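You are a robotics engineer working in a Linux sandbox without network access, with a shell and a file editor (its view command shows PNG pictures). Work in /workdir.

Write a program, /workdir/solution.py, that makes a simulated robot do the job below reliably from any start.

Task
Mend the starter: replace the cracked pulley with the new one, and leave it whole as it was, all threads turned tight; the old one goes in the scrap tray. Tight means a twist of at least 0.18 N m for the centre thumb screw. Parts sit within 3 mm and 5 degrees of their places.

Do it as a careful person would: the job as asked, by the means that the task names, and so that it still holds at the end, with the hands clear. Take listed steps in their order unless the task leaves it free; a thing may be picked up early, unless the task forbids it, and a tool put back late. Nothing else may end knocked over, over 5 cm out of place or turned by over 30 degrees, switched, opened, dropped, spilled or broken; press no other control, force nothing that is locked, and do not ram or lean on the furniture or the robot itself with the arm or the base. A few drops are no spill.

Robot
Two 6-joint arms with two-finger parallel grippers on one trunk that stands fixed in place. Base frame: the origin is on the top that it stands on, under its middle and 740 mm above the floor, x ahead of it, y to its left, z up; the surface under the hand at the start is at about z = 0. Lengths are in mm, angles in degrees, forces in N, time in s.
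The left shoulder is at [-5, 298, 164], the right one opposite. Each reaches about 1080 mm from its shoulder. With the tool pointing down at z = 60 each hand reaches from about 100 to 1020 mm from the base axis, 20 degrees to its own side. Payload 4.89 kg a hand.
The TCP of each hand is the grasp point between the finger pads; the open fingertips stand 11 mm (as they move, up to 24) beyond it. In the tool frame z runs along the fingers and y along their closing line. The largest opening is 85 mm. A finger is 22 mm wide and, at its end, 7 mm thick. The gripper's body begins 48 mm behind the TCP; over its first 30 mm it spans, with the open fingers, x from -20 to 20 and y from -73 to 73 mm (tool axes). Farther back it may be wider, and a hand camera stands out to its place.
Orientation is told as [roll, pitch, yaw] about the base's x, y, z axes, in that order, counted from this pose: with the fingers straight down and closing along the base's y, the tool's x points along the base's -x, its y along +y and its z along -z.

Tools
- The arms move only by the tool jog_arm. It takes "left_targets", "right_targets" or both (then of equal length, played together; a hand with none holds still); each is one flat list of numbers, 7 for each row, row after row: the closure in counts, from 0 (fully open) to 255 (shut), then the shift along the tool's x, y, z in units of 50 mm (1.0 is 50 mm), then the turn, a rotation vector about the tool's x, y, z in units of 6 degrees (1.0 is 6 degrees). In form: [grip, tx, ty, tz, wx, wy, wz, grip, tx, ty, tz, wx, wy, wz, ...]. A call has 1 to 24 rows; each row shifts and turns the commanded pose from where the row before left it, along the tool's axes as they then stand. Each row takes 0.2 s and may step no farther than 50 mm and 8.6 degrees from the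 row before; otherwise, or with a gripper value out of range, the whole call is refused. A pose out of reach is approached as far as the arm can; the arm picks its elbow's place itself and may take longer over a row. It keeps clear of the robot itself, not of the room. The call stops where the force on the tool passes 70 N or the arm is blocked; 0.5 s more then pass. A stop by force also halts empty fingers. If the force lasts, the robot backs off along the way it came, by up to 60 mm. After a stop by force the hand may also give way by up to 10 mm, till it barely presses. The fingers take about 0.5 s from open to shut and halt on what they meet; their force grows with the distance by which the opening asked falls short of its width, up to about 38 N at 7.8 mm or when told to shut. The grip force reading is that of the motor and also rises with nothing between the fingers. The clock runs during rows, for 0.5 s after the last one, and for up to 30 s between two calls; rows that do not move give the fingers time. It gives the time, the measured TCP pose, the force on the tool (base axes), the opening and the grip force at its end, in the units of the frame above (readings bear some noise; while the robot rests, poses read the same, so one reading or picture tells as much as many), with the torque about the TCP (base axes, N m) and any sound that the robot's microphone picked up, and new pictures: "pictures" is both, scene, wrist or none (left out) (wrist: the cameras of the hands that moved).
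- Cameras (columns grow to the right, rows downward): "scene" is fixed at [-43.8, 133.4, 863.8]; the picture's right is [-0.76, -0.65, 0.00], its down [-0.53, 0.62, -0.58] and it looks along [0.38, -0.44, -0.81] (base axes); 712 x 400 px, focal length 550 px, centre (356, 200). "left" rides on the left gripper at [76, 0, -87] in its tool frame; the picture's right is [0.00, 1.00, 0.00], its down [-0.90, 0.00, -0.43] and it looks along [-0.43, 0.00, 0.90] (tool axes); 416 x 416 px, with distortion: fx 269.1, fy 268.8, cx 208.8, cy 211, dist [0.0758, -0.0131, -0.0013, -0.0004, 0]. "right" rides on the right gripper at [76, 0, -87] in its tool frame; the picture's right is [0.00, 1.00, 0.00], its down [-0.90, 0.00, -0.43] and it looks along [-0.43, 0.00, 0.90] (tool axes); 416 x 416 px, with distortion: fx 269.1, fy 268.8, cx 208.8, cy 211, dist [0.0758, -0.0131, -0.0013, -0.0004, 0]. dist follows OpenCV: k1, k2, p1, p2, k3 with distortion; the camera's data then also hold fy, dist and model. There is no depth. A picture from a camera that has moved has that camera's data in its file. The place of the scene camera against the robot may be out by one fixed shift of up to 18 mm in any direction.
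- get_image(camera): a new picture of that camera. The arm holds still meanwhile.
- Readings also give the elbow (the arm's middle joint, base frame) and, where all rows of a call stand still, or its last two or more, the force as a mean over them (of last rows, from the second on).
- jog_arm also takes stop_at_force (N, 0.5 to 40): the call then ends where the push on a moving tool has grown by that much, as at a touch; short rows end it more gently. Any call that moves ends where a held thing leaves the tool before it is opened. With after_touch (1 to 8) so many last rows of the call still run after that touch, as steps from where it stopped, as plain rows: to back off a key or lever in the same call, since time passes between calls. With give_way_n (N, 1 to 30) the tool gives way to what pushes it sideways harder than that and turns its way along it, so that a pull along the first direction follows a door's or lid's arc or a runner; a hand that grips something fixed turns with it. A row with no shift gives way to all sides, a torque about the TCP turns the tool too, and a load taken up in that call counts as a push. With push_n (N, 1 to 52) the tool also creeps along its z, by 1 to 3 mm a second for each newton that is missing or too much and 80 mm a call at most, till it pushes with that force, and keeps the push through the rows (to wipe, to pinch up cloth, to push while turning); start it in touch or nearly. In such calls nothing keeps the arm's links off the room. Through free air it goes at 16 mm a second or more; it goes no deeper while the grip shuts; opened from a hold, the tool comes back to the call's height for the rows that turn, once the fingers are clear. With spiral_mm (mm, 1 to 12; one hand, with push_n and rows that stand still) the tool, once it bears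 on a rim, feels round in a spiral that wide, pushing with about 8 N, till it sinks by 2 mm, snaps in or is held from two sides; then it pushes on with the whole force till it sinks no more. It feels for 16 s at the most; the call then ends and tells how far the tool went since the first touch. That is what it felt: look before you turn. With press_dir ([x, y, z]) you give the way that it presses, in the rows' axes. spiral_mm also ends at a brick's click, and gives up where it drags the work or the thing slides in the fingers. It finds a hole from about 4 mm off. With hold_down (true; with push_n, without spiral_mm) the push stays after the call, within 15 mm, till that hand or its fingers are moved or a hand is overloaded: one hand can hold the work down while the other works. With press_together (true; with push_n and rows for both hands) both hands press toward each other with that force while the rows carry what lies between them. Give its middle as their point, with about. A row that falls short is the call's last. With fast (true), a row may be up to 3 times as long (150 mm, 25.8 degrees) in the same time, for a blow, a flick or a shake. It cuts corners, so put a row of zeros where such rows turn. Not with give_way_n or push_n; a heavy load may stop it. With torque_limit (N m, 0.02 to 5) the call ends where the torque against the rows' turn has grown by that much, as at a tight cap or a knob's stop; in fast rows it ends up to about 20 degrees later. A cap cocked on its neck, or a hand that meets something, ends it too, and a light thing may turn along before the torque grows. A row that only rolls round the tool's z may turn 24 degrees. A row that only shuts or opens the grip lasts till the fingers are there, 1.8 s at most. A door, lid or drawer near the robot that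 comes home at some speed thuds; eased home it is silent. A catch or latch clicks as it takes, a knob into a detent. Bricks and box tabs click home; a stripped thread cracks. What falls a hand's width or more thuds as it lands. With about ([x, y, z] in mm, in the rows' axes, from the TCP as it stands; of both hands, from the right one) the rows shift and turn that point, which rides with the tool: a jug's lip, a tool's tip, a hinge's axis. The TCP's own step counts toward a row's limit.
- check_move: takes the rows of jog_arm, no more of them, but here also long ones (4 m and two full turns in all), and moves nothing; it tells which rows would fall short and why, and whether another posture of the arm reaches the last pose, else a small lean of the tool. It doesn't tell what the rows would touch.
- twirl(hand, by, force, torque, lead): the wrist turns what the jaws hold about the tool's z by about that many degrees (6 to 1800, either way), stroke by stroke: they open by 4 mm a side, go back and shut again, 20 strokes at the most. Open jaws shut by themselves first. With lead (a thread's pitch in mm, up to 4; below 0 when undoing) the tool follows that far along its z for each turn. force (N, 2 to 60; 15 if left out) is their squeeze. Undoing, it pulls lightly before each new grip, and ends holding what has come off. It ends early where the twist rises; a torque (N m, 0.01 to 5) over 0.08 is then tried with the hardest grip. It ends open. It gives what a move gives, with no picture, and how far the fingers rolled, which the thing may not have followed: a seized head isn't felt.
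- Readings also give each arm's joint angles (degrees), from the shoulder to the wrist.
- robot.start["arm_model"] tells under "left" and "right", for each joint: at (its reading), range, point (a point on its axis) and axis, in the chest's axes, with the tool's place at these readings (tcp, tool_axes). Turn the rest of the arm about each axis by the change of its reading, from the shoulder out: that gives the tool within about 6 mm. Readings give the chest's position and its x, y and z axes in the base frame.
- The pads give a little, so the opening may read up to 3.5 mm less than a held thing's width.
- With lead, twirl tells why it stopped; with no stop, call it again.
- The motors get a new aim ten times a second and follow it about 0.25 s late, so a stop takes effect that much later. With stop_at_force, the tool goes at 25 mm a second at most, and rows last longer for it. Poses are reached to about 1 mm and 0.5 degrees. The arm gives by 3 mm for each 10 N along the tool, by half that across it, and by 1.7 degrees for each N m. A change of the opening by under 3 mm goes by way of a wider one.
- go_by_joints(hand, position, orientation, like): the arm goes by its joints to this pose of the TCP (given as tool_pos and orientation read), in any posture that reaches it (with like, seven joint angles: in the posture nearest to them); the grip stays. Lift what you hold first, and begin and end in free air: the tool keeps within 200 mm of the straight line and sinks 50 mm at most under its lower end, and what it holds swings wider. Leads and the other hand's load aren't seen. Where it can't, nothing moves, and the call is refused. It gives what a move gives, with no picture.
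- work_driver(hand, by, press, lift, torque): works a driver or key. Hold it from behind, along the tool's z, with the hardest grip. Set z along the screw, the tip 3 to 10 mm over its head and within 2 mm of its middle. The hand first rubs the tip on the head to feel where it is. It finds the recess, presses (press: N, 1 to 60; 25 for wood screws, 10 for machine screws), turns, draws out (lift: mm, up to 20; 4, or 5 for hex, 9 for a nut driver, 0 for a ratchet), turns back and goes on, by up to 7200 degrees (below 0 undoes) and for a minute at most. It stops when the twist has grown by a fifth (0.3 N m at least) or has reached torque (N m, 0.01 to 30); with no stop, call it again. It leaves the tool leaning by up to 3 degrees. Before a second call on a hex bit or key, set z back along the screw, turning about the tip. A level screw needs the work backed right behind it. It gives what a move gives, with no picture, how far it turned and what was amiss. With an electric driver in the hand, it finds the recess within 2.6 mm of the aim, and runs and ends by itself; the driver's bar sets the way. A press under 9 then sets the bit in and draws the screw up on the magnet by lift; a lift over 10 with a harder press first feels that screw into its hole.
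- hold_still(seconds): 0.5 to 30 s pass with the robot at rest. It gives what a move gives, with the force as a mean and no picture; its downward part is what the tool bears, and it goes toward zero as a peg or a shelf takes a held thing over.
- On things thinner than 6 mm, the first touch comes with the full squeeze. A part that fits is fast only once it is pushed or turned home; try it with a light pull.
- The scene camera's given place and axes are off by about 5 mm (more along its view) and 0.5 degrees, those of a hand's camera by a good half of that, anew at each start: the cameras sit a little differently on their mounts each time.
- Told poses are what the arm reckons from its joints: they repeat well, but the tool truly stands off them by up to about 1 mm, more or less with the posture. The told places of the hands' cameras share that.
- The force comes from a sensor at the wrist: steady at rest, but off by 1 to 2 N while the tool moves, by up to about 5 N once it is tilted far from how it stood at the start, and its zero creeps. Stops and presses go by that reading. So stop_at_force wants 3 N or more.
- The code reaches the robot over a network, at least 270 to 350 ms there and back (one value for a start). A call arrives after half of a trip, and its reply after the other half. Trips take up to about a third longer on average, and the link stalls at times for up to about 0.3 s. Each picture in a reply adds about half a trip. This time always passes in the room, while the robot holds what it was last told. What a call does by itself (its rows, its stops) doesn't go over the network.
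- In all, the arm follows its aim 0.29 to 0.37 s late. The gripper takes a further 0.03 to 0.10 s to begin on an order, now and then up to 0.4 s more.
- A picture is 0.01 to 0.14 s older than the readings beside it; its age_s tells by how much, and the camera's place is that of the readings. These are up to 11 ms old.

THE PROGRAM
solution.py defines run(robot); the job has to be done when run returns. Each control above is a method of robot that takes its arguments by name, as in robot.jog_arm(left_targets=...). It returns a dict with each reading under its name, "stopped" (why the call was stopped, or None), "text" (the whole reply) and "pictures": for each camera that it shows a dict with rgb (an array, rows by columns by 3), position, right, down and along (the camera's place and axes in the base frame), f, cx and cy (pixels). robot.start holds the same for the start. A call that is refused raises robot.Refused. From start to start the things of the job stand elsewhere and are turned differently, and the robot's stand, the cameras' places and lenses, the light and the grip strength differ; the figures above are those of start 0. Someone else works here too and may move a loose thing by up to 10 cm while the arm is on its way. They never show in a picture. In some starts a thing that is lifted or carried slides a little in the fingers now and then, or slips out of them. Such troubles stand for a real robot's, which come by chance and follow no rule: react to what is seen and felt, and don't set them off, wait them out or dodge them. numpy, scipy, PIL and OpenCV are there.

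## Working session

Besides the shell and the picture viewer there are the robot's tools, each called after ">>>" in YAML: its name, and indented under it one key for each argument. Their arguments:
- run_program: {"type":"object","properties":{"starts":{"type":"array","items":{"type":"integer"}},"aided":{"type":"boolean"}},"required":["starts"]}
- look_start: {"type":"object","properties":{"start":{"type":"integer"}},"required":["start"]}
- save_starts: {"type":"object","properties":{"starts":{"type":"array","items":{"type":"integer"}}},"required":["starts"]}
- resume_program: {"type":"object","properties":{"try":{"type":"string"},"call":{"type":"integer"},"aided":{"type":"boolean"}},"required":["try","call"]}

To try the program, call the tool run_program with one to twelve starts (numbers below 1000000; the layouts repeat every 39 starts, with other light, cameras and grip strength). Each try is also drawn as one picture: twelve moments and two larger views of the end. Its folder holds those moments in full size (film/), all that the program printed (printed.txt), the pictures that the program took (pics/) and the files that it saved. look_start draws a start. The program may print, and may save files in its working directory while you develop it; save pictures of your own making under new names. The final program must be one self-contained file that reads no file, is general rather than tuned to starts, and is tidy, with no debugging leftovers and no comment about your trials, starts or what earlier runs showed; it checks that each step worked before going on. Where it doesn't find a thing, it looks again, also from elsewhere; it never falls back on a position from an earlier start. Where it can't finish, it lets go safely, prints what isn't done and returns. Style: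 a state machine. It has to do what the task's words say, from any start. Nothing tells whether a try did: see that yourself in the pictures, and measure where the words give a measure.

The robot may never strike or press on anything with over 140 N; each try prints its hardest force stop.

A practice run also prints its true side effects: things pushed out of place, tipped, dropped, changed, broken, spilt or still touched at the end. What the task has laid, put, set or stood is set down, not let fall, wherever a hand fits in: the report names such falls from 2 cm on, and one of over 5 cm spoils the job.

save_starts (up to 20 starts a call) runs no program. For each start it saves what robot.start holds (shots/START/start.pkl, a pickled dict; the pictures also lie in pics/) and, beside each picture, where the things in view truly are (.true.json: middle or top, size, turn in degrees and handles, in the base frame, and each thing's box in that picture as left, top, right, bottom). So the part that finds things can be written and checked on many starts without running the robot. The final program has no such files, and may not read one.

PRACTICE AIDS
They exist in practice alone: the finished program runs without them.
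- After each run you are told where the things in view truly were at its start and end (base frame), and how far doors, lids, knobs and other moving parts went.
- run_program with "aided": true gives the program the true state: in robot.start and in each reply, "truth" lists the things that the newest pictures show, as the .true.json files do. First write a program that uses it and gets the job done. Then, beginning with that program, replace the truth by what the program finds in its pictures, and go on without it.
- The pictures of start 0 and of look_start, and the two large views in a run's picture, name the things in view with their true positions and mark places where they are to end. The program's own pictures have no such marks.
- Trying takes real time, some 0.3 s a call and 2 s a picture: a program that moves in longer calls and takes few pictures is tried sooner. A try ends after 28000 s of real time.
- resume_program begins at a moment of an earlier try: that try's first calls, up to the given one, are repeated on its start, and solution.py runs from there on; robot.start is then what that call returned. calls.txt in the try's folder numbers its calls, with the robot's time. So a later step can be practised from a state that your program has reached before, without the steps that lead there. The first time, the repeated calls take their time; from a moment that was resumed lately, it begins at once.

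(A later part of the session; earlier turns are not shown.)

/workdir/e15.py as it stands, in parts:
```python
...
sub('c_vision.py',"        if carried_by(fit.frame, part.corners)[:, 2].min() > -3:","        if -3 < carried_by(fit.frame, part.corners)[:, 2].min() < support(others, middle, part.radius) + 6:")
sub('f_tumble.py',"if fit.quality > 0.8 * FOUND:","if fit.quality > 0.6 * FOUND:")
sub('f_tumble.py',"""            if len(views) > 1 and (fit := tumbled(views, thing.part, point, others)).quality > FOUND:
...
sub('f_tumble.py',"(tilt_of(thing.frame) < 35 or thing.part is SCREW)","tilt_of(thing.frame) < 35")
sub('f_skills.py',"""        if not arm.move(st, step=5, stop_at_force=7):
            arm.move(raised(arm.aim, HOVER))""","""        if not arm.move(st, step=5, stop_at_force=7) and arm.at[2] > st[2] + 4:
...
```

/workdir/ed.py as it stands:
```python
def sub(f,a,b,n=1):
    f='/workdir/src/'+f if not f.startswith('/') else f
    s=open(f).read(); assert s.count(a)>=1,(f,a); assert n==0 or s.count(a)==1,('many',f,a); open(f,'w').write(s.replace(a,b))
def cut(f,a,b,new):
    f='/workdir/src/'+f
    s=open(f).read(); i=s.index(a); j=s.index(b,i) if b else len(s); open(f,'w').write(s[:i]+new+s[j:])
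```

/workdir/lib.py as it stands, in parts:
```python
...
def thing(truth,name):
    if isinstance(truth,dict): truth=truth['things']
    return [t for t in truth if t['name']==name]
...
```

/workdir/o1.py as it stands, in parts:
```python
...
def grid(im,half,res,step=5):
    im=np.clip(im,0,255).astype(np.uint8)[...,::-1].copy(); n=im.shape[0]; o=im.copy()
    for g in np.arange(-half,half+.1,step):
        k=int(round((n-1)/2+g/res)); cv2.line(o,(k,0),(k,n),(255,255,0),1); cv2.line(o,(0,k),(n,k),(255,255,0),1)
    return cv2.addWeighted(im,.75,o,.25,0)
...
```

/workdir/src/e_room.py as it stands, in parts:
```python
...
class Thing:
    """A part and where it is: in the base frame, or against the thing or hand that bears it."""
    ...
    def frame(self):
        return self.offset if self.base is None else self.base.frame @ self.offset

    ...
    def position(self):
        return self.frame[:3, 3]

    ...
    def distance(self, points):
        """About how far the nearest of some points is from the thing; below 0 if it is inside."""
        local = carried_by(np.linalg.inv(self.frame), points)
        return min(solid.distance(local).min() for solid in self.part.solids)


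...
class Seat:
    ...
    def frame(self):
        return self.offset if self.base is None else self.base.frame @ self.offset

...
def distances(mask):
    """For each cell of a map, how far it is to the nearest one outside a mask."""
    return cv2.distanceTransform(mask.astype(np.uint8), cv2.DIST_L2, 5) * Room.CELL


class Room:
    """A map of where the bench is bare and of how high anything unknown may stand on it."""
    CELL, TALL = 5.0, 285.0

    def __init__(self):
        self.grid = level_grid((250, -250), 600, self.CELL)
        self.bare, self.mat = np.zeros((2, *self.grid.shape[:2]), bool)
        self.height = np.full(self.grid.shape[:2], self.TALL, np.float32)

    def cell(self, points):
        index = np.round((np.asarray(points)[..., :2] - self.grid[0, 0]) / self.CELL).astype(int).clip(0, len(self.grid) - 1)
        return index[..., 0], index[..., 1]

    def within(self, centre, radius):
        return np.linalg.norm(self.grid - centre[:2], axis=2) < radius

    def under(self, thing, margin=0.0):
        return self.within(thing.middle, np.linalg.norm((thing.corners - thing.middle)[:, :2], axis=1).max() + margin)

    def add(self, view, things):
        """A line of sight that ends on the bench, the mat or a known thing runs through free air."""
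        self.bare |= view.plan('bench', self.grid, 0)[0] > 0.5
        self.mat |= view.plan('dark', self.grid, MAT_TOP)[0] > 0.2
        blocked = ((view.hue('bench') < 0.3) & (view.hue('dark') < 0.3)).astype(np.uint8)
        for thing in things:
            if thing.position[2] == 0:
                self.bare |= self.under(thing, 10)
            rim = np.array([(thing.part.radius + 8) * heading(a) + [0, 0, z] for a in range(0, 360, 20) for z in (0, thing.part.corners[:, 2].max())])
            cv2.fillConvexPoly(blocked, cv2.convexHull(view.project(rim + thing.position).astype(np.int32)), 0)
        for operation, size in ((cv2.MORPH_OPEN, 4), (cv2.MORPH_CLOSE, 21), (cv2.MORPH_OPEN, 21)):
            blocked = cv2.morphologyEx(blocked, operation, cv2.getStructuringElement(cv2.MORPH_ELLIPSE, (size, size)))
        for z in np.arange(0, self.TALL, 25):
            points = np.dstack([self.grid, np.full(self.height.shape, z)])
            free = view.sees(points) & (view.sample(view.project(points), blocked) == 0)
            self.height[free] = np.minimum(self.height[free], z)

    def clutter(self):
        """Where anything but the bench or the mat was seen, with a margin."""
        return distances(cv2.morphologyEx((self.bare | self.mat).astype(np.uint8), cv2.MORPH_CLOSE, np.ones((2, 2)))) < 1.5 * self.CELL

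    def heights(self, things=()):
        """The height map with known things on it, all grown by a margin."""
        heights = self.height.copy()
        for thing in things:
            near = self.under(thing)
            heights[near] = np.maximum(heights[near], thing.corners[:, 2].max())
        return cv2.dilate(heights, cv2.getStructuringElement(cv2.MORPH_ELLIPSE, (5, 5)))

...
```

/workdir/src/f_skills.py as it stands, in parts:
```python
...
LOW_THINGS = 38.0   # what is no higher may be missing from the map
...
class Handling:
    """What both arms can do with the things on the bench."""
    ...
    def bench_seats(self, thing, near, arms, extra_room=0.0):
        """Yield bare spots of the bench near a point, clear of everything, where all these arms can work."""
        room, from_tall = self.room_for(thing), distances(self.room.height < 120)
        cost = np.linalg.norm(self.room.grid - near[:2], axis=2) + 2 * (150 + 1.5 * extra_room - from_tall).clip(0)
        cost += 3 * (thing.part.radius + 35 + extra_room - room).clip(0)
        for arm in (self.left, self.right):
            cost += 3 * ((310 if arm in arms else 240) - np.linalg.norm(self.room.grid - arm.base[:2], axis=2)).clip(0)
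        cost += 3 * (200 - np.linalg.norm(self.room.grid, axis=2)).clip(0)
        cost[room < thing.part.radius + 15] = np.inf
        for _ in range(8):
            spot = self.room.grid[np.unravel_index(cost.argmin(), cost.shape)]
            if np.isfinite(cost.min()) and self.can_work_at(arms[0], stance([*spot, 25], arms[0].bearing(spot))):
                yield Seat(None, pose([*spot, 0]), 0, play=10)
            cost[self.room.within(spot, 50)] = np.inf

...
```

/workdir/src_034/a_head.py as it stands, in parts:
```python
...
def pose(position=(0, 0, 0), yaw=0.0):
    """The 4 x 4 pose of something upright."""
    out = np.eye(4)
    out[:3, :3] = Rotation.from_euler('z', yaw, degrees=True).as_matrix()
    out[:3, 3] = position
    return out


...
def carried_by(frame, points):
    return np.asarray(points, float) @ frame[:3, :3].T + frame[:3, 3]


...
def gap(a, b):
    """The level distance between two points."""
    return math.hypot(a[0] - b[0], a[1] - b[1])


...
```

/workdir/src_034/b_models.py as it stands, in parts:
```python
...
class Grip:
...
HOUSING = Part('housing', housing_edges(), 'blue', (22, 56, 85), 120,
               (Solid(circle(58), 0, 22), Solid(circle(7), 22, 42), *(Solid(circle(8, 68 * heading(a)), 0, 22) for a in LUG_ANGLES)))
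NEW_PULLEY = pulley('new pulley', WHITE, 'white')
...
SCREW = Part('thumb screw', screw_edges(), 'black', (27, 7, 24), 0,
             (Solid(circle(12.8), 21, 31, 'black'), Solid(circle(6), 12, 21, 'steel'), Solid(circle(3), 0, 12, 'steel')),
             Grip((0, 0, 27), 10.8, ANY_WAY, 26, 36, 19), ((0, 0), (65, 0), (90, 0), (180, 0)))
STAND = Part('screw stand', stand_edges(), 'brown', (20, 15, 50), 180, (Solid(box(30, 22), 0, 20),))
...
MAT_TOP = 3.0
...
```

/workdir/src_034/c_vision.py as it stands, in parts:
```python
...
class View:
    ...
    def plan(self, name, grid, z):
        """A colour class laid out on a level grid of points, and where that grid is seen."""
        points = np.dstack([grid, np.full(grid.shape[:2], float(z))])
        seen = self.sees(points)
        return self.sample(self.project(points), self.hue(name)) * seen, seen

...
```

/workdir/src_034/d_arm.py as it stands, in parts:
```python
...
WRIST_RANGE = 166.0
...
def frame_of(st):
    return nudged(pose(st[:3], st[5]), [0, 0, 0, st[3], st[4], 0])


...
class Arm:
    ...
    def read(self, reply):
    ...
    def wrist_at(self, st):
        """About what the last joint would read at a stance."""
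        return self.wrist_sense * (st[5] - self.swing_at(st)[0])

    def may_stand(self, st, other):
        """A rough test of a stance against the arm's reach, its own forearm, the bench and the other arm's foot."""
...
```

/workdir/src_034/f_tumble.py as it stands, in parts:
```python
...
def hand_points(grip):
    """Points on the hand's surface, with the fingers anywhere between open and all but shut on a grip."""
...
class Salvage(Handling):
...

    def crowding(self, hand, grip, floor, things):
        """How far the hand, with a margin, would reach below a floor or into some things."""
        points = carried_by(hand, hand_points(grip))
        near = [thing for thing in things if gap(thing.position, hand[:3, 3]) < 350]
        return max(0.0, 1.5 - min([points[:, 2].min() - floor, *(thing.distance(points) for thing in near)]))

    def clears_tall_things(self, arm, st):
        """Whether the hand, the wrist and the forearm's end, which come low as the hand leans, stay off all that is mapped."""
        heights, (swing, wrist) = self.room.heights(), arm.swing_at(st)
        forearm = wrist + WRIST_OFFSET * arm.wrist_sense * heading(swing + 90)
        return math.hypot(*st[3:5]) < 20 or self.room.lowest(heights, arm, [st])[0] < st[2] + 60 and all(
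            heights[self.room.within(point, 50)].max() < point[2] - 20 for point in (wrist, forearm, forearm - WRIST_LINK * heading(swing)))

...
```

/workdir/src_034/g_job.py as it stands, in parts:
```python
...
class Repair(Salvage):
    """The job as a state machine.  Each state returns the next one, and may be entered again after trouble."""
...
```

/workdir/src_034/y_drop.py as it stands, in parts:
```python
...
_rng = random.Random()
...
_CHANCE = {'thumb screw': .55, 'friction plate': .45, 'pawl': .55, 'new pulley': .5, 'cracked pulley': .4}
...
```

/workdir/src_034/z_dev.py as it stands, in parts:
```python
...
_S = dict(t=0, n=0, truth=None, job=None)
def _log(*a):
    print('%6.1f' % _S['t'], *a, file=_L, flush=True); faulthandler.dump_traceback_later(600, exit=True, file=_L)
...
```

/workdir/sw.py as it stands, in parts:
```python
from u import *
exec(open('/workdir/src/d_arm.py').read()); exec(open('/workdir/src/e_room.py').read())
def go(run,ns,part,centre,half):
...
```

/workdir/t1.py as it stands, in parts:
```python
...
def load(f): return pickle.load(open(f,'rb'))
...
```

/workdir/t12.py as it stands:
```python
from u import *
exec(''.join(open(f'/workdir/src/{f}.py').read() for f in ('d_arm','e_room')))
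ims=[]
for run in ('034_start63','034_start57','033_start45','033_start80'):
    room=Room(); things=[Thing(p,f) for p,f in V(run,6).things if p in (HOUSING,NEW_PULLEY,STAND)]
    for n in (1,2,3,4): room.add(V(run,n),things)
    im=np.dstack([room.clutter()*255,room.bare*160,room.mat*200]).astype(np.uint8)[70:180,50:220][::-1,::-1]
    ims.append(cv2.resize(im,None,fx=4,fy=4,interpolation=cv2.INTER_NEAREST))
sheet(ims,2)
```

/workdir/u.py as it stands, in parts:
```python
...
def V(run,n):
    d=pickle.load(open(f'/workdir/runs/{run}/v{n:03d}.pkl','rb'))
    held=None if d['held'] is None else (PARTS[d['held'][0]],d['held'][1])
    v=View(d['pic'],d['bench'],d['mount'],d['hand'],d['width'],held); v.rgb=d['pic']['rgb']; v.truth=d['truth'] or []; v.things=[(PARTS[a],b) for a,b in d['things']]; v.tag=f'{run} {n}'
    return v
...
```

View /workdir/v/a.png

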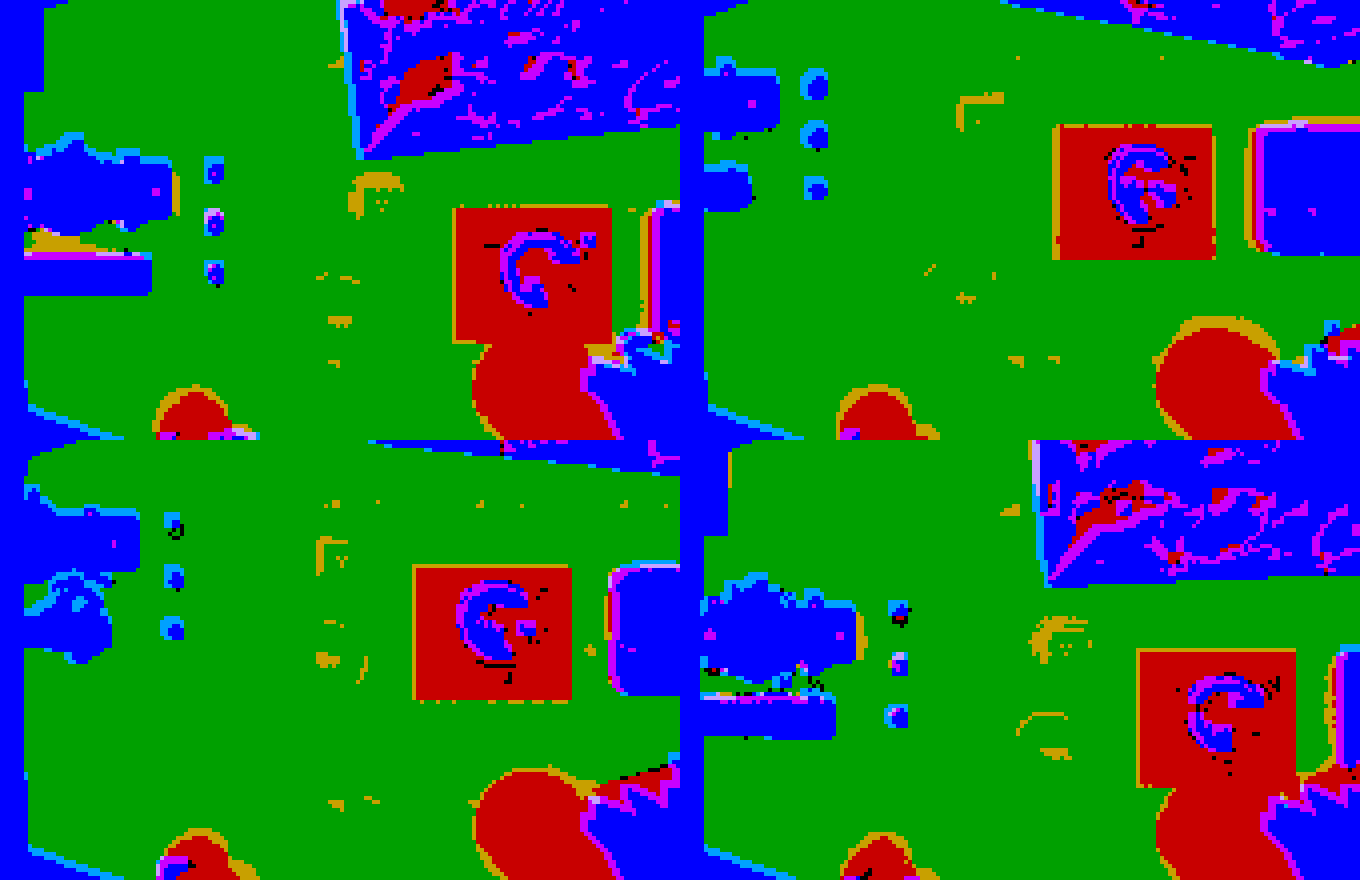

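```bash
cd /workdir; python - <<'E'
from ed import sub, cut
cut('e_room.py',"    def clutter(self):","    def heights(self","")
sub('e_room.py',"""        self.bare, self.mat = np.zeros((2, *self.grid.shape[:2]), bool)
""","""        self.bare, self.mat, self.clutter = np.zeros((3, *self.grid.shape[:2]), bool)
""")
sub('e_room.py',"""        self.mat |= view.plan('dark', self.grid, MAT_TOP)[0] > 0.2
""","""        self.mat |= cv2.morphologyEx(view.plan('dark', self.grid, MAT_TOP)[0], cv2.MORPH_OPEN, np.ones((3, 3))) > 0.2
""")
sub('e_room.py',"""            if thing.position[2] == 0:
                self.bare |= self.under(thing, 10)
""","""            if thing.position[2] == 0:
                self.bare |= self.under(thing, 10)
            else:
                self.mat |= self.under(thing, 10)
""")
sub('e_room.py',"""        for operation, size in""","""        self.clutter = distances(self.bare | self.mat) < 1.5 * self.CELL
        for operation, size in""")
sub('e_room.py','"""A map of where the bench is bare and of how high anything unknown may stand on it."""','"""A map of where the bench is bare, where the mat lies, where anything else is and how high that may stand."""')
cut('f_tumble.py',"    def crowding(self","    def clears_tall",'''    def crowding(self, hand, grip, floor, things):
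        """How far the hand, with a margin, would reach below a floor or into some things.  Coming low over clutter adds up to 1."""
        points = carried_by(hand, hand_points(grip))
        near = [thing for thing in things if gap(thing.position, hand[:3, 3]) < 350]
        risk = (1 - points[self.room.clutter[self.room.cell(points)], 2] / (LOW_THINGS + 7)).max(initial=0)
        return risk + max(0.0, 1.5 - min([points[:, 2].min() - floor, *(thing.distance(points) for thing in near)]))

''')
E
sed -i 's/room.clutter()/room.clutter/' t12.py; python t12.py
cat > t13.py <<'E'
from u import *
exec(''.join(open(f'/workdir/src/{f}.py').read() for f in ('d_arm','e_room','f_skills','f_tumble','g_job')))
np.set_printoptions(suppress=True,precision=0,linewidth=200)
class R:
    start=pickle.load(open(glob.glob('/workdir/shots/*/start.pkl')[0],'rb'))
for run,near in (('033_start48',(339,-283,0)),('033_start48',(460,-21,0)),('033_start61',(168,-242,0)),('033_start80',(260,-300,0)),('034_start63',(347,12,0)),('033_start45',(300,-250,0))):
    job=Repair(R); arm=job.left; job.can_work_at=lambda *a:True
    things=[Thing(p,f) for p,f in V(run,6).things if p in (HOUSING,NEW_PULLEY,STAND)]
    for n in (1,2,3,4): job.room.add(V(run,n),things)
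    job.things=things
    near=np.array(near,float); th=Thing(SCREW,pose(near)); print(run,near)
    for seat in job.bench_seats(th,near,[arm],65):
        out=[]
        for wanted in (-35,43,50,60,67):
            g=Grip((0,0,0),0,(),26,36,19)
            sts=[np.array([*seat.frame[:2,3],35,0,wanted,y]) for y in range(-270,120,15)]
            a=[s for s in sts if arm.may_stand(s,job.right) and abs(arm.wrist_at(s))<WRIST_RANGE]; b=[s for s in a if job.clears_tall_things(arm,s)]; c=[s for s in b if not job.crowding(frame_of(s),g,-2,job.things)]
            out.append('%d: %d/%d/%d'%(wanted,len(a),len(b),len(c)))
        print('   ',seat.frame[:2,3],' | '.join(out))
E
python t13.py
```

```text
033_start48 [ 339. -283.    0.]
    [455. -25.] -35: 21/2/2 | 43: 21/1/1 | 50: 16/0/0 | 60: 10/0/0 | 67: 10/0/0
    [ 245. -100.] -35: 22/10/10 | 43: 23/11/11 | 50: 18/7/5 | 60: 10/2/2 | 67: 10/2/2
    [ 220. -245.] -35: 22/13/13 | 43: 22/11/11 | 50: 17/7/7 | 60: 10/3/3 | 67: 9/2/2
    [ 295. -105.] -35: 22/7/7 | 43: 22/6/6 | 50: 16/2/2 | 60: 10/1/1 | 67: 10/1/1
    [ 260. -290.] -35: 22/14/14 | 43: 23/10/10 | 50: 17/7/7 | 60: 7/3/3 | 67: 4/1/0
    [495. -55.] -35: 21/3/3 | 43: 21/1/1 | 50: 16/0/0 | 60: 10/0/0 | 67: 10/0/0
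    [430. -70.] -35: 21/2/2 | 43: 22/1/1 | 50: 17/0/0 | 60: 10/0/0 | 67: 10/0/0
    [450.  25.] -35: 20/4/4 | 43: 21/1/1 | 50: 16/0/0 | 60: 11/0/0 | 67: 9/0/0
033_start48 [460. -21.   0.]
    [455. -25.] -35: 21/2/2 | 43: 21/1/1 | 50: 16/0/0 | 60: 10/0/0 | 67: 10/0/0
    [450.  25.] -35: 20/4/4 | 43: 21/1/1 | 50: 16/0/0 | 60: 11/0/0 | 67: 9/0/0
    [495. -55.] -35: 21/3/3 | 43: 21/1/1 | 50: 16/0/0 | 60: 10/0/0 | 67: 10/0/0
    [455.  75.] -35: 20/2/2 | 43: 21/2/2 | 50: 16/1/1 | 60: 11/0/0 | 67: 10/0/0
    [430. -70.] -35: 21/2/2 | 43: 22/1/1 | 50: 17/0/0 | 60: 10/0/0 | 67: 10/0/0
    [500.   0.] -35: 20/2/2 | 43: 21/2/2 | 50: 16/0/0 | 60: 11/0/0 | 67: 9/0/0
    [405. -25.] -35: 21/1/1 | 43: 21/2/2 | 50: 17/1/0 | 60: 10/0/0 | 67: 10/0/0
    [540. -80.] -35: 21/2/2 | 43: 21/2/2 | 50: 16/1/0 | 60: 10/0/0 | 67: 9/0/0
033_start61 [ 168. -242.    0.]
    [ 225. -135.] -35: 21/14/14 | 43: 23/11/11 | 50: 17/8/8 | 60: 11/5/5 | 67: 9/3/3
    [ 205. -230.] -35: 22/15/15 | 43: 22/11/11 | 50: 16/7/7 | 60: 10/3/3 | 67: 10/3/3
    [ 200. -180.] -35: 22/14/14 | 43: 23/11/11 | 50: 17/7/7 | 60: 10/4/4 | 67: 9/3/3
    [ 185. -105.] -35: 21/12/12 | 43: 23/11/11 | 50: 17/8/8 | 60: 11/6/5 | 67: 10/5/3
    [ 275. -115.] -35: 22/11/11 | 43: 22/8/8 | 50: 17/5/5 | 60: 10/1/1 | 67: 10/1/1
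    [ 180. -275.] -35: 19/14/14 | 43: 22/13/13 | 50: 16/3/3 | 60: 10/2/2 | 67: 9/2/1
    [ 230. -275.] -35: 22/14/14 | 43: 22/10/10 | 50: 16/6/6 | 60: 10/1/1 | 67: 6/1/0
    [450. -60.] -35: 21/2/2 | 43: 21/2/2 | 50: 16/0/0 | 60: 10/0/0 | 67: 10/0/0
033_start80 [ 260. -300.    0.]
    [ 250. -115.] -35: 22/10/9 | 43: 23/9/9 | 50: 18/7/6 | 60: 10/2/2 | 67: 10/2/2
    [ 225. -285.] -35: 22/17/17 | 43: 22/12/12 | 50: 16/6/6 | 60: 8/1/1 | 67: 6/1/0
    [450. -55.] -35: 21/2/2 | 43: 21/2/2 | 50: 16/0/0 | 60: 10/0/0 | 67: 10/0/0
    [ 160. -120.] -35: 22/13/13 | 43: 22/12/12 | 50: 18/8/8 | 60: 10/6/6 | 67: 10/5/3
    [ 210. -145.] -35: 21/13/13 | 43: 23/11/11 | 50: 17/10/10 | 60: 11/6/6 | 67: 9/3/2
    [ 300. -115.] -35: 22/8/8 | 43: 22/5/5 | 50: 16/3/3 | 60: 10/1/1 | 67: 10/1/1
    [ 275. -300.] -35: 22/14/14 | 43: 23/11/11 | 50: 14/6/6 | 60: 5/2/2 | 67: 4/0/0
    [ 425. -100.] -35: 21/3/3 | 43: 22/2/2 | 50: 18/0/0 | 60: 10/0/0 | 67: 9/0/0
034_start63 [347.  12.   0.]
    [450. -40.] -35: 21/2/2 | 43: 21/1/1 | 50: 16/0/0 | 60: 10/0/0 | 67: 10/0/0
    [450.  10.] -35: 21/4/4 | 43: 21/1/1 | 50: 16/1/1 | 60: 11/0/0 | 67: 9/0/0
    [455.  60.] -35: 20/2/2 | 43: 21/2/2 | 50: 16/3/3 | 60: 11/0/0 | 67: 10/0/0
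    [490. -70.] -35: 21/3/3 | 43: 21/2/2 | 50: 16/0/0 | 60: 10/0/0 | 67: 10/0/0
    [430. -90.] -35: 21/2/2 | 43: 22/2/2 | 50: 17/0/0 | 60: 10/0/0 | 67: 9/0/0
    [ 265. -105.] -35: 22/11/10 | 43: 23/7/7 | 50: 17/4/4 | 60: 10/1/1 | 67: 10/1/1
    [495. -15.] -35: 21/4/4 | 43: 21/2/2 | 50: 17/0/0 | 60: 10/0/0 | 67: 9/0/0
    [400. -50.] -35: 21/2/2 | 43: 22/2/2 | 50: 17/1/1 | 60: 10/0/0 | 67: 10/0/0
033_start45 [ 300. -250.    0.]
    [ 300. -240.] -35: 21/19/19 | 43: 23/16/16 | 50: 17/9/9 | 60: 10/3/3 | 67: 9/3/1
    [ 250. -240.] -35: 22/22/22 | 43: 23/17/17 | 50: 17/11/11 | 60: 10/6/6 | 67: 9/5/4
    [ 200. -225.] -35: 22/21/21 | 43: 22/19/19 | 50: 16/14/14 | 60: 10/8/8 | 67: 10/8/8
    [ 155. -200.] -35: 22/20/20 | 43: 22/15/15 | 50: 17/12/12 | 60: 10/9/9 | 67: 10/9/9
    [ 115. -170.] -35: 22/16/16 | 43: 23/11/11 | 50: 18/10/10 | 60: 10/9/9 | 67: 10/8/8
    [ 155. -130.] -35: 22/17/17 | 43: 22/10/10 | 50: 17/10/10 | 60: 10/10/10 | 67: 10/8/7
    [180. -85.] -35: 21/12/12 | 43: 23/14/14 | 50: 17/10/10 | 60: 11/9/9 | 67: 10/9/7
    [ 195. -170.] -35: 22/17/17 | 43: 23/18/18 | 50: 18/14/14 | 60: 10/10/10 | 67: 10/9/8
```

View /workdir/v/a.png

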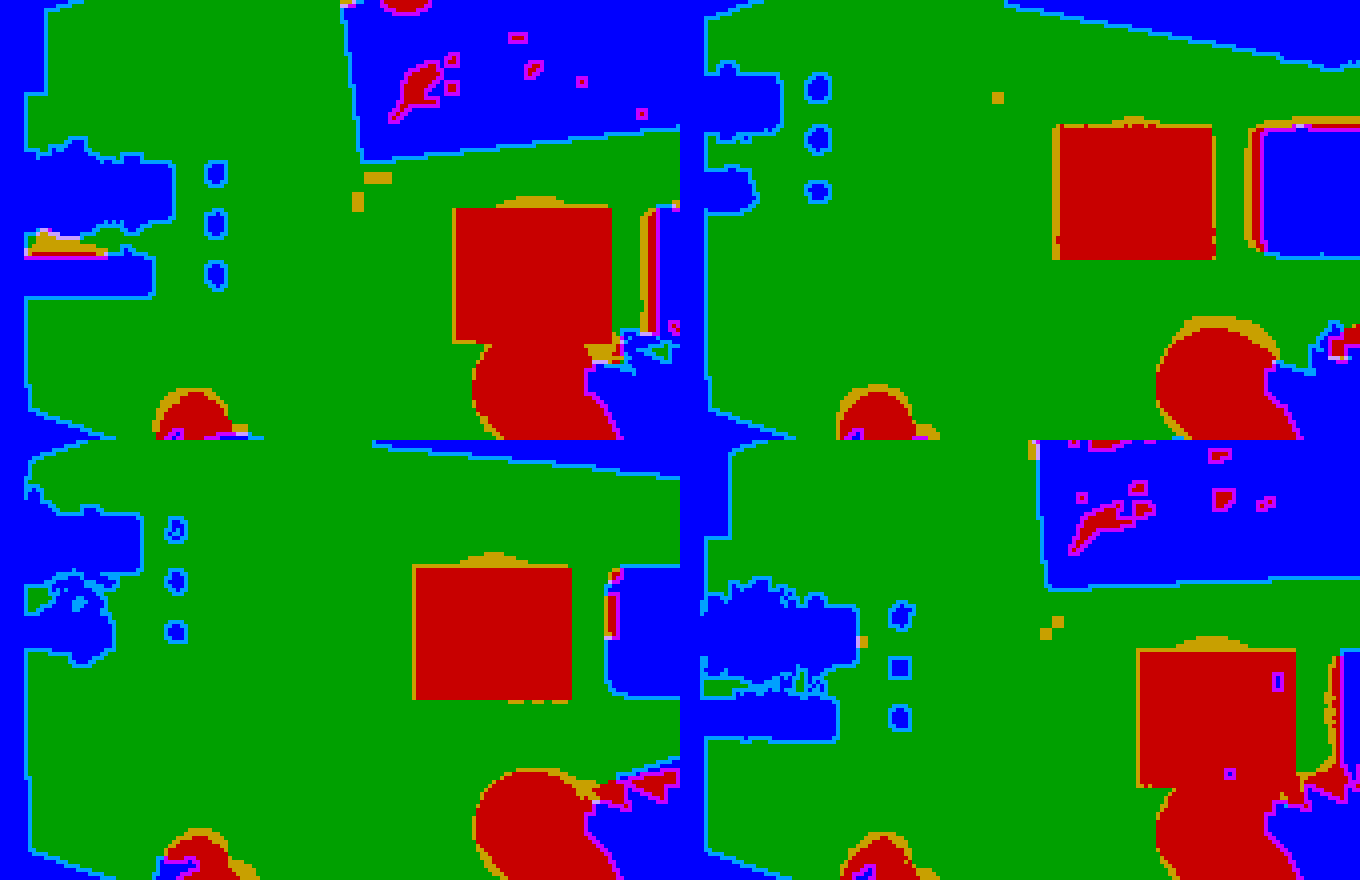

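```bash
cd /workdir; python - <<'E'
from ed import sub, cut
sub('f_skills.py',"cost[self.room.within(spot, 50)] = np.inf","cost[self.room.within(spot, 50 + extra_room / 2)] = np.inf")
E
cat > src/y_regrip.py <<'E'


# ---- dev: pretend now and then that the seat is out of reach from this grip
_place = Handling.place
def _place2(s, arm, seat):
    key = (id(arm.load), _S.get('state'))
    if seat.base is not None and key not in _S.setdefault('regripped', set()):
        _S['regripped'].add(key)
        if _rng.random() < 0.4:
            _log('  NOTE induced regrip', arm.load.part.name); return False
    return _place(s, arm, seat)
Handling.place = _place2
for _k in _CHANCE: _CHANCE[_k] *= 0.6
E
./build.sh y_drop y_regrip; python t13.py | head -18
```

```text
1938 solution.py
033_start48 [ 339. -283.    0.]
    [455. -25.] -35: 21/2/2 | 43: 21/1/1 | 50: 16/0/0 | 60: 10/0/0 | 67: 10/0/0
    [ 245. -100.] -35: 22/10/10 | 43: 23/11/11 | 50: 18/7/5 | 60: 10/2/2 | 67: 10/2/2
    [ 220. -245.] -35: 22/13/13 | 43: 22/11/11 | 50: 17/7/7 | 60: 10/3/3 | 67: 9/2/2
    [ 290. -295.] -35: 22/12/12 | 43: 23/9/9 | 50: 15/7/6 | 60: 4/1/1 | 67: 3/1/0
    [ 330. -105.] -35: 22/3/3 | 43: 22/3/3 | 50: 18/1/0 | 60: 10/0/0 | 67: 10/0/0
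    [ 160. -105.] -35: 22/12/12 | 43: 23/8/8 | 50: 17/7/6 | 60: 11/4/3 | 67: 10/4/2
    [455.  60.] -35: 20/2/2 | 43: 21/1/1 | 50: 16/1/1 | 60: 11/0/0 | 67: 10/0/0
    [525. -70.] -35: 21/3/3 | 43: 21/2/2 | 50: 16/1/1 | 60: 10/0/0 | 67: 9/0/0
033_start48 [460. -21.   0.]
    [455. -25.] -35: 21/2/2 | 43: 21/1/1 | 50: 16/0/0 | 60: 10/0/0 | 67: 10/0/0
    [455.  60.] -35: 20/2/2 | 43: 21/1/1 | 50: 16/1/1 | 60: 11/0/0 | 67: 10/0/0
    [525. -70.] -35: 21/3/3 | 43: 21/2/2 | 50: 16/1/1 | 60: 10/0/0 | 67: 9/0/0
    [400. -90.] -35: 21/0/0 | 43: 22/0/0 | 50: 18/0/0 | 60: 10/0/0 | 67: 9/0/0
    [ 245. -100.] -35: 22/10/10 | 43: 23/11/11 | 50: 18/7/5 | 60: 10/2/2 | 67: 10/2/2
    [530.  15.] -35: 20/3/3 | 43: 21/1/1 | 50: 17/1/1 | 60: 10/0/0 | 67: 9/0/0
    [380.  10.] -35: 21/1/1 | 43: 21/1/1 | 50: 18/2/0 | 60: 10/0/0 | 67: 10/0/0
    [320. -65.] -35: 22/2/0 | 43: 22/2/0 | 50: 17/1/0 | 60: 11/0/0 | 67: 10/0/0
```

>>> run_program:
  starts: [126,81,88,54]
  aided: true

```text
start 126: the program ran to its end; ended at 724 s after 384 calls; force stops 0; side effects: none; picture: runs/035_start126/film.png
truly, at the start (base frame, mm): recoil starter housing middle [205.0, -420.0, 24.0], turned -90.0 degrees; new pulley middle [159.0, -187.0, 16.0], turned -110.0 degrees; starter pawl middle [197.0, -413.0, 39.0], turned 90.0 degrees; friction plate middle [215.0, -420.0, 47.0], turned -90.0 degrees; centre thumb screw middle [215.0, -420.0, 50.0], turned -90.0 degrees; cracked pulley middle [215.0, -420.0, 28.0], turned -90.0 degrees; scrap top [210.0, -640.0, 4.0], turned -90.0 degrees; case thumb nut middle [329.0, -25.0, 8.0], turned -90.0 degrees; leaflet middle [465.0, -377.0, 133.0], turned -86.0 degrees; screw stand middle [295.0, -230.0, 10.0], turned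 -90.0 degrees; scrap tray middle [210.0, -640.0, 14.0], turned -90.0 degrees; gear case cover middle [312.0, 127.0, 22.0], turned -90.0 degrees; upper handle shell middle [223.0, -1218.0, 7.0], turned -86.0 degrees
truly, at the end (base frame, mm): recoil starter housing middle [205.0, -418.0, 24.0], turned -91.0 degrees; new pulley middle [216.0, -418.0, 28.0], turned -90.0 degrees; starter pawl middle [198.0, -411.0, 39.0], turned 90.0 degrees; starter pawl middle [234.0, -425.0, 39.0], turned -91.0 degrees; friction plate middle [215.0, -418.0, 47.0], turned 150.0 degrees; centre thumb screw middle [215.0, -418.0, 50.0], turned 149.0 degrees; cracked pulley middle [210.0, -640.0, 20.0], turned -30.0 degrees; scrap top [210.0, -640.0, 4.0], turned -90.0 degrees; scrap tray middle [210.0, -640.0, 14.0], turned -90.0 degrees; leaflet middle [527.0, 400.0, 133.0], turned -90.0 degrees; leaflet middle [466.0, -379.0, 133.0], turned -86.0 degrees
stow_screw: the thumb screw does not go into its place from this grip
remove_plate: the friction plate slipped out of the fingers
fit_plate: the friction plate slipped out of the fingers
scrap_pulley: the cracked pulley does not go into its place from this grip
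The starter is mended, and the old pulley is in the scrap tray.

start 81: the program ran to its end; ended at 1089 s after 596 calls; force stops 0; side effects: none; picture: runs/035_start81/film.png
truly, at the start (base frame, mm): recoil starter housing middle [205.0, -420.0, 24.0], turned -90.0 degrees; new pulley middle [148.0, -214.0, 16.0], turned 28.0 degrees; friction plate middle [215.0, -420.0, 47.0], turned -90.0 degrees; centre thumb screw middle [215.0, -420.0, 50.0], turned -90.0 degrees; cracked pulley middle [215.0, -420.0, 28.0], turned -90.0 degrees; scrap top [210.0, -640.0, 4.0], turned -90.0 degrees; case thumb nut middle [329.0, -25.0, 8.0], turned -90.0 degrees; gear case cover middle [312.0, 127.0, 22.0], turned -90.0 degrees; screw stand middle [295.0, -230.0, 10.0], turned -90.0 degrees; scrap tray middle [210.0, -640.0, 14.0], turned -90.0 degrees; leaflet middle [461.0, -423.0, 133.0], turned -84.0 degrees; throttle lockout lever middle [68.0, -1186.0, 10.0], turned -84.0 degrees; upper handle shell middle [223.0, -1218.0, 7.0], turned -86.0 degrees
truly, at the end (base frame, mm): recoil starter housing middle [204.0, -421.0, 24.0], turned -90.0 degrees; new pulley middle [213.0, -421.0, 28.0], turned -90.0 degrees; starter pawl middle [230.0, -428.0, 39.0], turned -90.0 degrees; friction plate middle [213.0, -422.0, 47.0], turned -128.0 degrees; centre thumb screw middle [213.0, -421.0, 50.0], turned -143.0 degrees; cracked pulley middle [211.0, -641.0, 20.0], turned -91.0 degrees; scrap top [210.0, -640.0, 4.0], turned -90.0 degrees; scrap tray middle [210.0, -640.0, 14.0], turned -90.0 degrees; leaflet middle [527.0, 400.0, 133.0], turned -90.0 degrees; leaflet middle [461.0, -423.0, 133.0], turned -84.0 degrees
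stow_screw: the thumb screw slipped out of the fingers
remove_plate: the friction plate slipped out of the fingers
remove_pulley: the cracked pulley slipped out of the fingers
fit_pawls: the pawl does not go into its place from this grip
start_screw: the thumb screw slipped out of the fingers
The starter is mended, and the old pulley is in the scrap tray.

start 88: the program ran to its end; ended at 876 s after 489 calls; force stops 0; side effects: none; picture: runs/035_start88/film.png
truly, at the start (base frame, mm): recoil starter housing middle [205.0, -420.0, 24.0], turned -90.0 degrees; new pulley middle [29.0, -268.0, 16.0], turned 74.0 degrees; cracked pulley middle [215.0, -420.0, 28.0], turned -90.0 degrees; scrap top [210.0, -640.0, 4.0], turned -90.0 degrees; case thumb nut middle [329.0, -25.0, 8.0], turned -90.0 degrees; case thumb nut middle [267.0, -25.0, 8.0], turned -90.0 degrees; gear case cover middle [312.0, 127.0, 22.0], turned -90.0 degrees; case thumb nut middle [205.0, -25.0, 8.0], turned -90.0 degrees; screw stand middle [295.0, -230.0, 10.0], turned -90.0 degrees; grease stopper middle [205.0, 85.0, 17.0], turned -90.0 degrees; pin block middle [205.0, 140.0, 7.0], turned -90.0 degrees; scrap tray middle [210.0, -640.0, 14.0], turned -90.0 degrees; leaflet middle [438.0, -405.0, 133.0], turned -91.0 degrees; throttle lockout lever middle [68.0, -1186.0, 10.0], turned -84.0 degrees; upper handle shell middle [223.0, -1218.0, 7.0], turned -86.0 degrees
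truly, at the end (base frame, mm): recoil starter housing middle [205.0, -420.0, 24.0], turned -90.0 degrees; new pulley middle [215.0, -420.0, 28.0], turned -90.0 degrees; starter pawl middle [233.0, -427.0, 39.0], turned -90.0 degrees; friction plate middle [215.0, -420.0, 47.0], turned -82.0 degrees; centre thumb screw middle [215.0, -420.0, 50.0], turned 164.0 degrees; cracked pulley middle [209.0, -642.0, 20.0], turned -90.0 degrees; scrap top [210.0, -640.0, 4.0], turned -90.0 degrees; scrap tray middle [210.0, -640.0, 14.0], turned -90.0 degrees; leaflet middle [527.0, 400.0, 133.0], turned -90.0 degrees; leaflet middle [438.0, -405.0, 133.0], turned -91.0 degrees; gear case cover middle [312.0, 127.0, 22.0], turned -90.0 degrees; gear case base middle [269.0, 402.0, 31.0], turned -90.0 degrees; pin block middle [205.0, 140.0, 7.0], turned -90.0 degrees
remove_pulley: the cracked pulley slipped out of the fingers
fit_pulley: the new pulley slipped out of the fingers
right_fallen: the fingers did not close on the new pulley
right_fallen: the fingers did not close on the new pulley
fit_pawls: the pawl does not go into its place from this grip
The starter is mended, and the old pulley is in the scrap tray.

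start 54: the program ran to its end; ended at 1000 s after 592 calls; force stops 0; side effects: none; picture: runs/035_start54/film.png
truly, at the start (base frame, mm): recoil starter housing middle [255.0, -370.0, 24.0], turned -90.0 degrees; new pulley middle [112.0, -147.0, 16.0], turned 60.0 degrees; starter pawl middle [247.0, -363.0, 39.0], turned 90.0 degrees; friction plate middle [265.0, -370.0, 47.0], turned -90.0 degrees; centre thumb screw middle [265.0, -370.0, 50.0], turned -90.0 degrees; cracked pulley middle [265.0, -370.0, 28.0], turned -90.0 degrees; scrap top [260.0, -590.0, 4.0], turned -90.0 degrees; screw stand middle [345.0, -180.0, 10.0], turned -90.0 degrees; case thumb nut middle [317.0, 25.0, 8.0], turned -90.0 degrees; scrap tray middle [260.0, -590.0, 14.0], turned -90.0 degrees; case thumb nut middle [255.0, 25.0, 8.0], turned -90.0 degrees; gear case cover middle [362.0, 177.0, 22.0], turned -90.0 degrees; leaflet middle [538.0, -504.0, 133.0], turned -98.0 degrees; throttle lockout lever middle [117.0, -1136.0, 10.0], turned -84.0 degrees
truly, at the end (base frame, mm): recoil starter housing middle [255.0, -372.0, 24.0], turned -92.0 degrees; new pulley middle [265.0, -372.0, 28.0], turned 88.0 degrees; starter pawl middle [283.0, -380.0, 39.0], turned -92.0 degrees; friction plate middle [265.0, -373.0, 47.0], turned -57.0 degrees; centre thumb screw middle [265.0, -372.0, 50.0], turned 178.0 degrees; cracked pulley middle [261.0, -591.0, 20.0], turned -90.0 degrees; scrap top [260.0, -590.0, 4.0], turned -90.0 degrees; scrap tray middle [260.0, -590.0, 14.0], turned -90.0 degrees; leaflet middle [538.0, -504.0, 133.0], turned -98.0 degrees; leaflet middle [577.0, 450.0, 133.0], turned -90.0 degrees
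stow_screw: the thumb screw does not go into its place from this grip
remove_plate: the friction plate slipped out of the fingers
fit_pulley: the new pulley slipped out of the fingers
fit_pawls: the pawl slipped out of the fingers
right_fallen: the pawl slipped out of the fingers
right_fallen: the fingers did not close on the pawl
fit_plate: the friction plate slipped out of the fingers
The starter is mended, and the old pulley is in the scrap tray.
```

```bash
cd /workdir; cp -r src src_035; python s.py 035 88 | cut -c1-170;  python s.py 035 126 81 54 | grep -E "==|\[0\.|MOVED|T:|slide|err" | cut -c1-170
```

```text
== start88 t=875 chk 7 last scrap_pulley
    235 T:remove_pulley the cracked pulley slipped out of the fingers
    268 ready False tilt 0
    268   loc cracked_pulley v23 q0.79 [ 214.6 -420.2 31.7] tilt 0 ERR [-0.4 -0.2 3.7] {[215, -420, 28], T0}
    282 picked w 56.7/57.0 lean 0 -> -0 in hand [-0.3 -0. 2.3]
    296 set down [ 174.6 -210.2 83.6 0.1 -0.1 -180.2]
    314 ready True tilt 0 0.91/0.57 1.00/0.58 0.92/0.57 0.92/0.57
    314   loc cracked_pulley v27 q0.70 [ 176.2 -210.3 17.1] tilt 0 ERR [0.2 0.7 1.1] {[176, -211, 16], T0}
    353 induced drop of new pulley u 0.95 [ 211.4 -405.3 92.2 -0.1 0.1 -225.3]
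    363 T:fit_pulley the new pulley slipped out of the fingers
    385 ready False tilt 0
    385   loc new_pulley v36 q0.57 [ 184.7 -309.9 25. ] tilt 0 ERR [-1.3 1.1 7. ] {[186, -311, 18], T3}
    398 T:right_fallen the fingers did not close on the new pulley
    418 ready False tilt 0
    418   loc new_pulley v40 q0.51 [ 184.1 -310.1 23.6] tilt 0 ERR [-0.9 0.9 5.6] {[185, -311, 18], T3}
    431 T:right_fallen the fingers did not close on the new pulley
    449 ready False tilt 0
    449   loc new_pulley v44 q0.55 [ 184.8 -307. 24.2] tilt 0 ERR [-1.2 1. 6.2] {[186, -308, 18], T3}
    462 picked w 56.5/56.5 lean 0 -> -0 in hand [ 0.3 -0. 2.2]
    475 set down [ 185.2 -244.9 86.4 0.1 0.1 -120. ]
    498 ready True tilt 0 1.00/0.58 1.00/0.58 1.00/0.60 1.00/0.58
    498   loc new_pulley v48 q0.48 [ 184.6 -245.4 18.5] tilt 0 ERR [-1.4 0.6 2.5] {[186, -246, 16], T0}
    548 induced regrip pawl
    561 T:fit_pawls the pawl does not go into its place from this grip
    585 pawl turn 74 lean -12 [ 142.5 -119.3 50.2 -0. -12. -195.9]
    612 fit_pawls wiggle
    798 0.27 [0.05, 0.06, 0.08, 0.12, 0.15, 0.17, 0.21, 0.26] wound 2203
== start54 t=1000 chk 0 last scrap_pulley
    156 T:stow_screw the thumb screw does not go into its place from this grip
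    177 T:remove_plate the friction plate slipped out of the fingers
    209   loc friction_plate v21 q0.59 [ 333.5 -289. 11.3] tilt 0 ERR [0.5 0. 1.3] {[333, -289, 10], T0}
    222 picked w 49.9/49.7 lean -0 -> 0 in hand [0.1 0. 5.4]
    298 T:fit_pulley the new pulley slipped out of the fingers
    415 T:fit_pawls the pawl slipped out of the fingers
    471 T:right_fallen the pawl slipped out of the fingers
    530 T:right_fallen the fingers did not close on the pawl
    606   loc pawl v69 q0.46 [ 117.1 -186.7 5.9] tilt 23 ERR [0.1 0.3 0.9] {[117, -187, 5], T0}
    663 T:fit_plate the friction plate slipped out of the fingers
    710   loc friction_plate v83 q0.62 [ 256.4 -279.7 11. ] tilt 0 ERR [0.4 0.3 1. ] {[256, -280, 10], T0}
    777 slide friction q0.59 [ 0.8  0.2 -0.4] tilt 0.5 ERR [0.4 0.2] z-0.7 yaw 0.0 tilt 1
    928 0.25 [0.08, 0.1, 0.13, 0.16, 0.19, 0.22, 0.29] wound 2203
    990 slide cracked q0.62 [-0.5 -0.1  0.9] tilt 0.2 ERR [1.2 0.4] z0.6 yaw -0.3 tilt 0
== start81 t=1089 chk 15 last scrap_pulley
    174 T:stow_screw the thumb screw slipped out of the fingers
    241 rest q0.67 tilt 65 ERR [0.4 0.5 0.1] T64
    348 T:remove_plate the friction plate slipped out of the fingers
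    388   loc friction_plate v33 q0.61 [ 225. -350.7 20.3] tilt 38 ERR [0. 0.3 0.3] {[225, -351, 20], T40}
    464 T:remove_pulley the cracked pulley slipped out of the fingers
    516 picked w 56.7/57.0 lean 0 -> -0 in hand [0.3 0. 1.8]
    650 T:fit_pawls the pawl does not go into its place from this grip
    728 T:start_screw the thumb screw slipped out of the fingers
    1015 0.24 [0.09, 0.12, 0.14, 0.19, 0.23, 0.25] wound 2216
    1079 slide cracked q0.67 [-0.6 -0.2 -0.5] tilt 0.3 ERR [ 0.1 -1. ] z0.1 yaw 0.8 tilt 0
    1079 scrap_pulley err scrap tray ERR [ 0.1 -1.6] z0.0 yaw 0.0 tilt 0
== start126 t=724 chk 5 last scrap_pulley
    182 T:stow_screw the thumb screw does not go into its place from this grip
    200 T:remove_plate the friction plate slipped out of the fingers
    235   loc friction_plate v21 q0.72 [ 249.5 -119.9 7.3] tilt 0 ERR [0.5 0.1 0.3] {[249, -120, 7], T0}
    388 T:fit_plate the friction plate slipped out of the fingers
    435   loc friction_plate v43 q0.68 [ 248.2 -119.5 7.8] tilt 0 ERR [0.2 0.5 0.8] {[248, -120, 7], T0}
    463 slide friction q0.62 [ 0.9  0.3 -1.7] tilt 0.1 ERR [-0.4 -0.9] z-1.2 yaw 0.0 tilt 1
    626 0.26 [0.04, 0.04, 0.08, 0.09, 0.15, 0.17, 0.15, 0.17, 0.19, 0.25] wound 2212
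    675 scrap_pulley err cracked pulley ERR [1.8 1.3] z0.0 yaw -0.2 tilt 0
    695 T:scrap_pulley the cracked pulley does not go into its place from this grip
    714 slide cracked q0.64 [-0.2  0.2  0.5] tilt 0.3 ERR [0.5 0.9] z0.7 yaw 0.4 tilt 0
```

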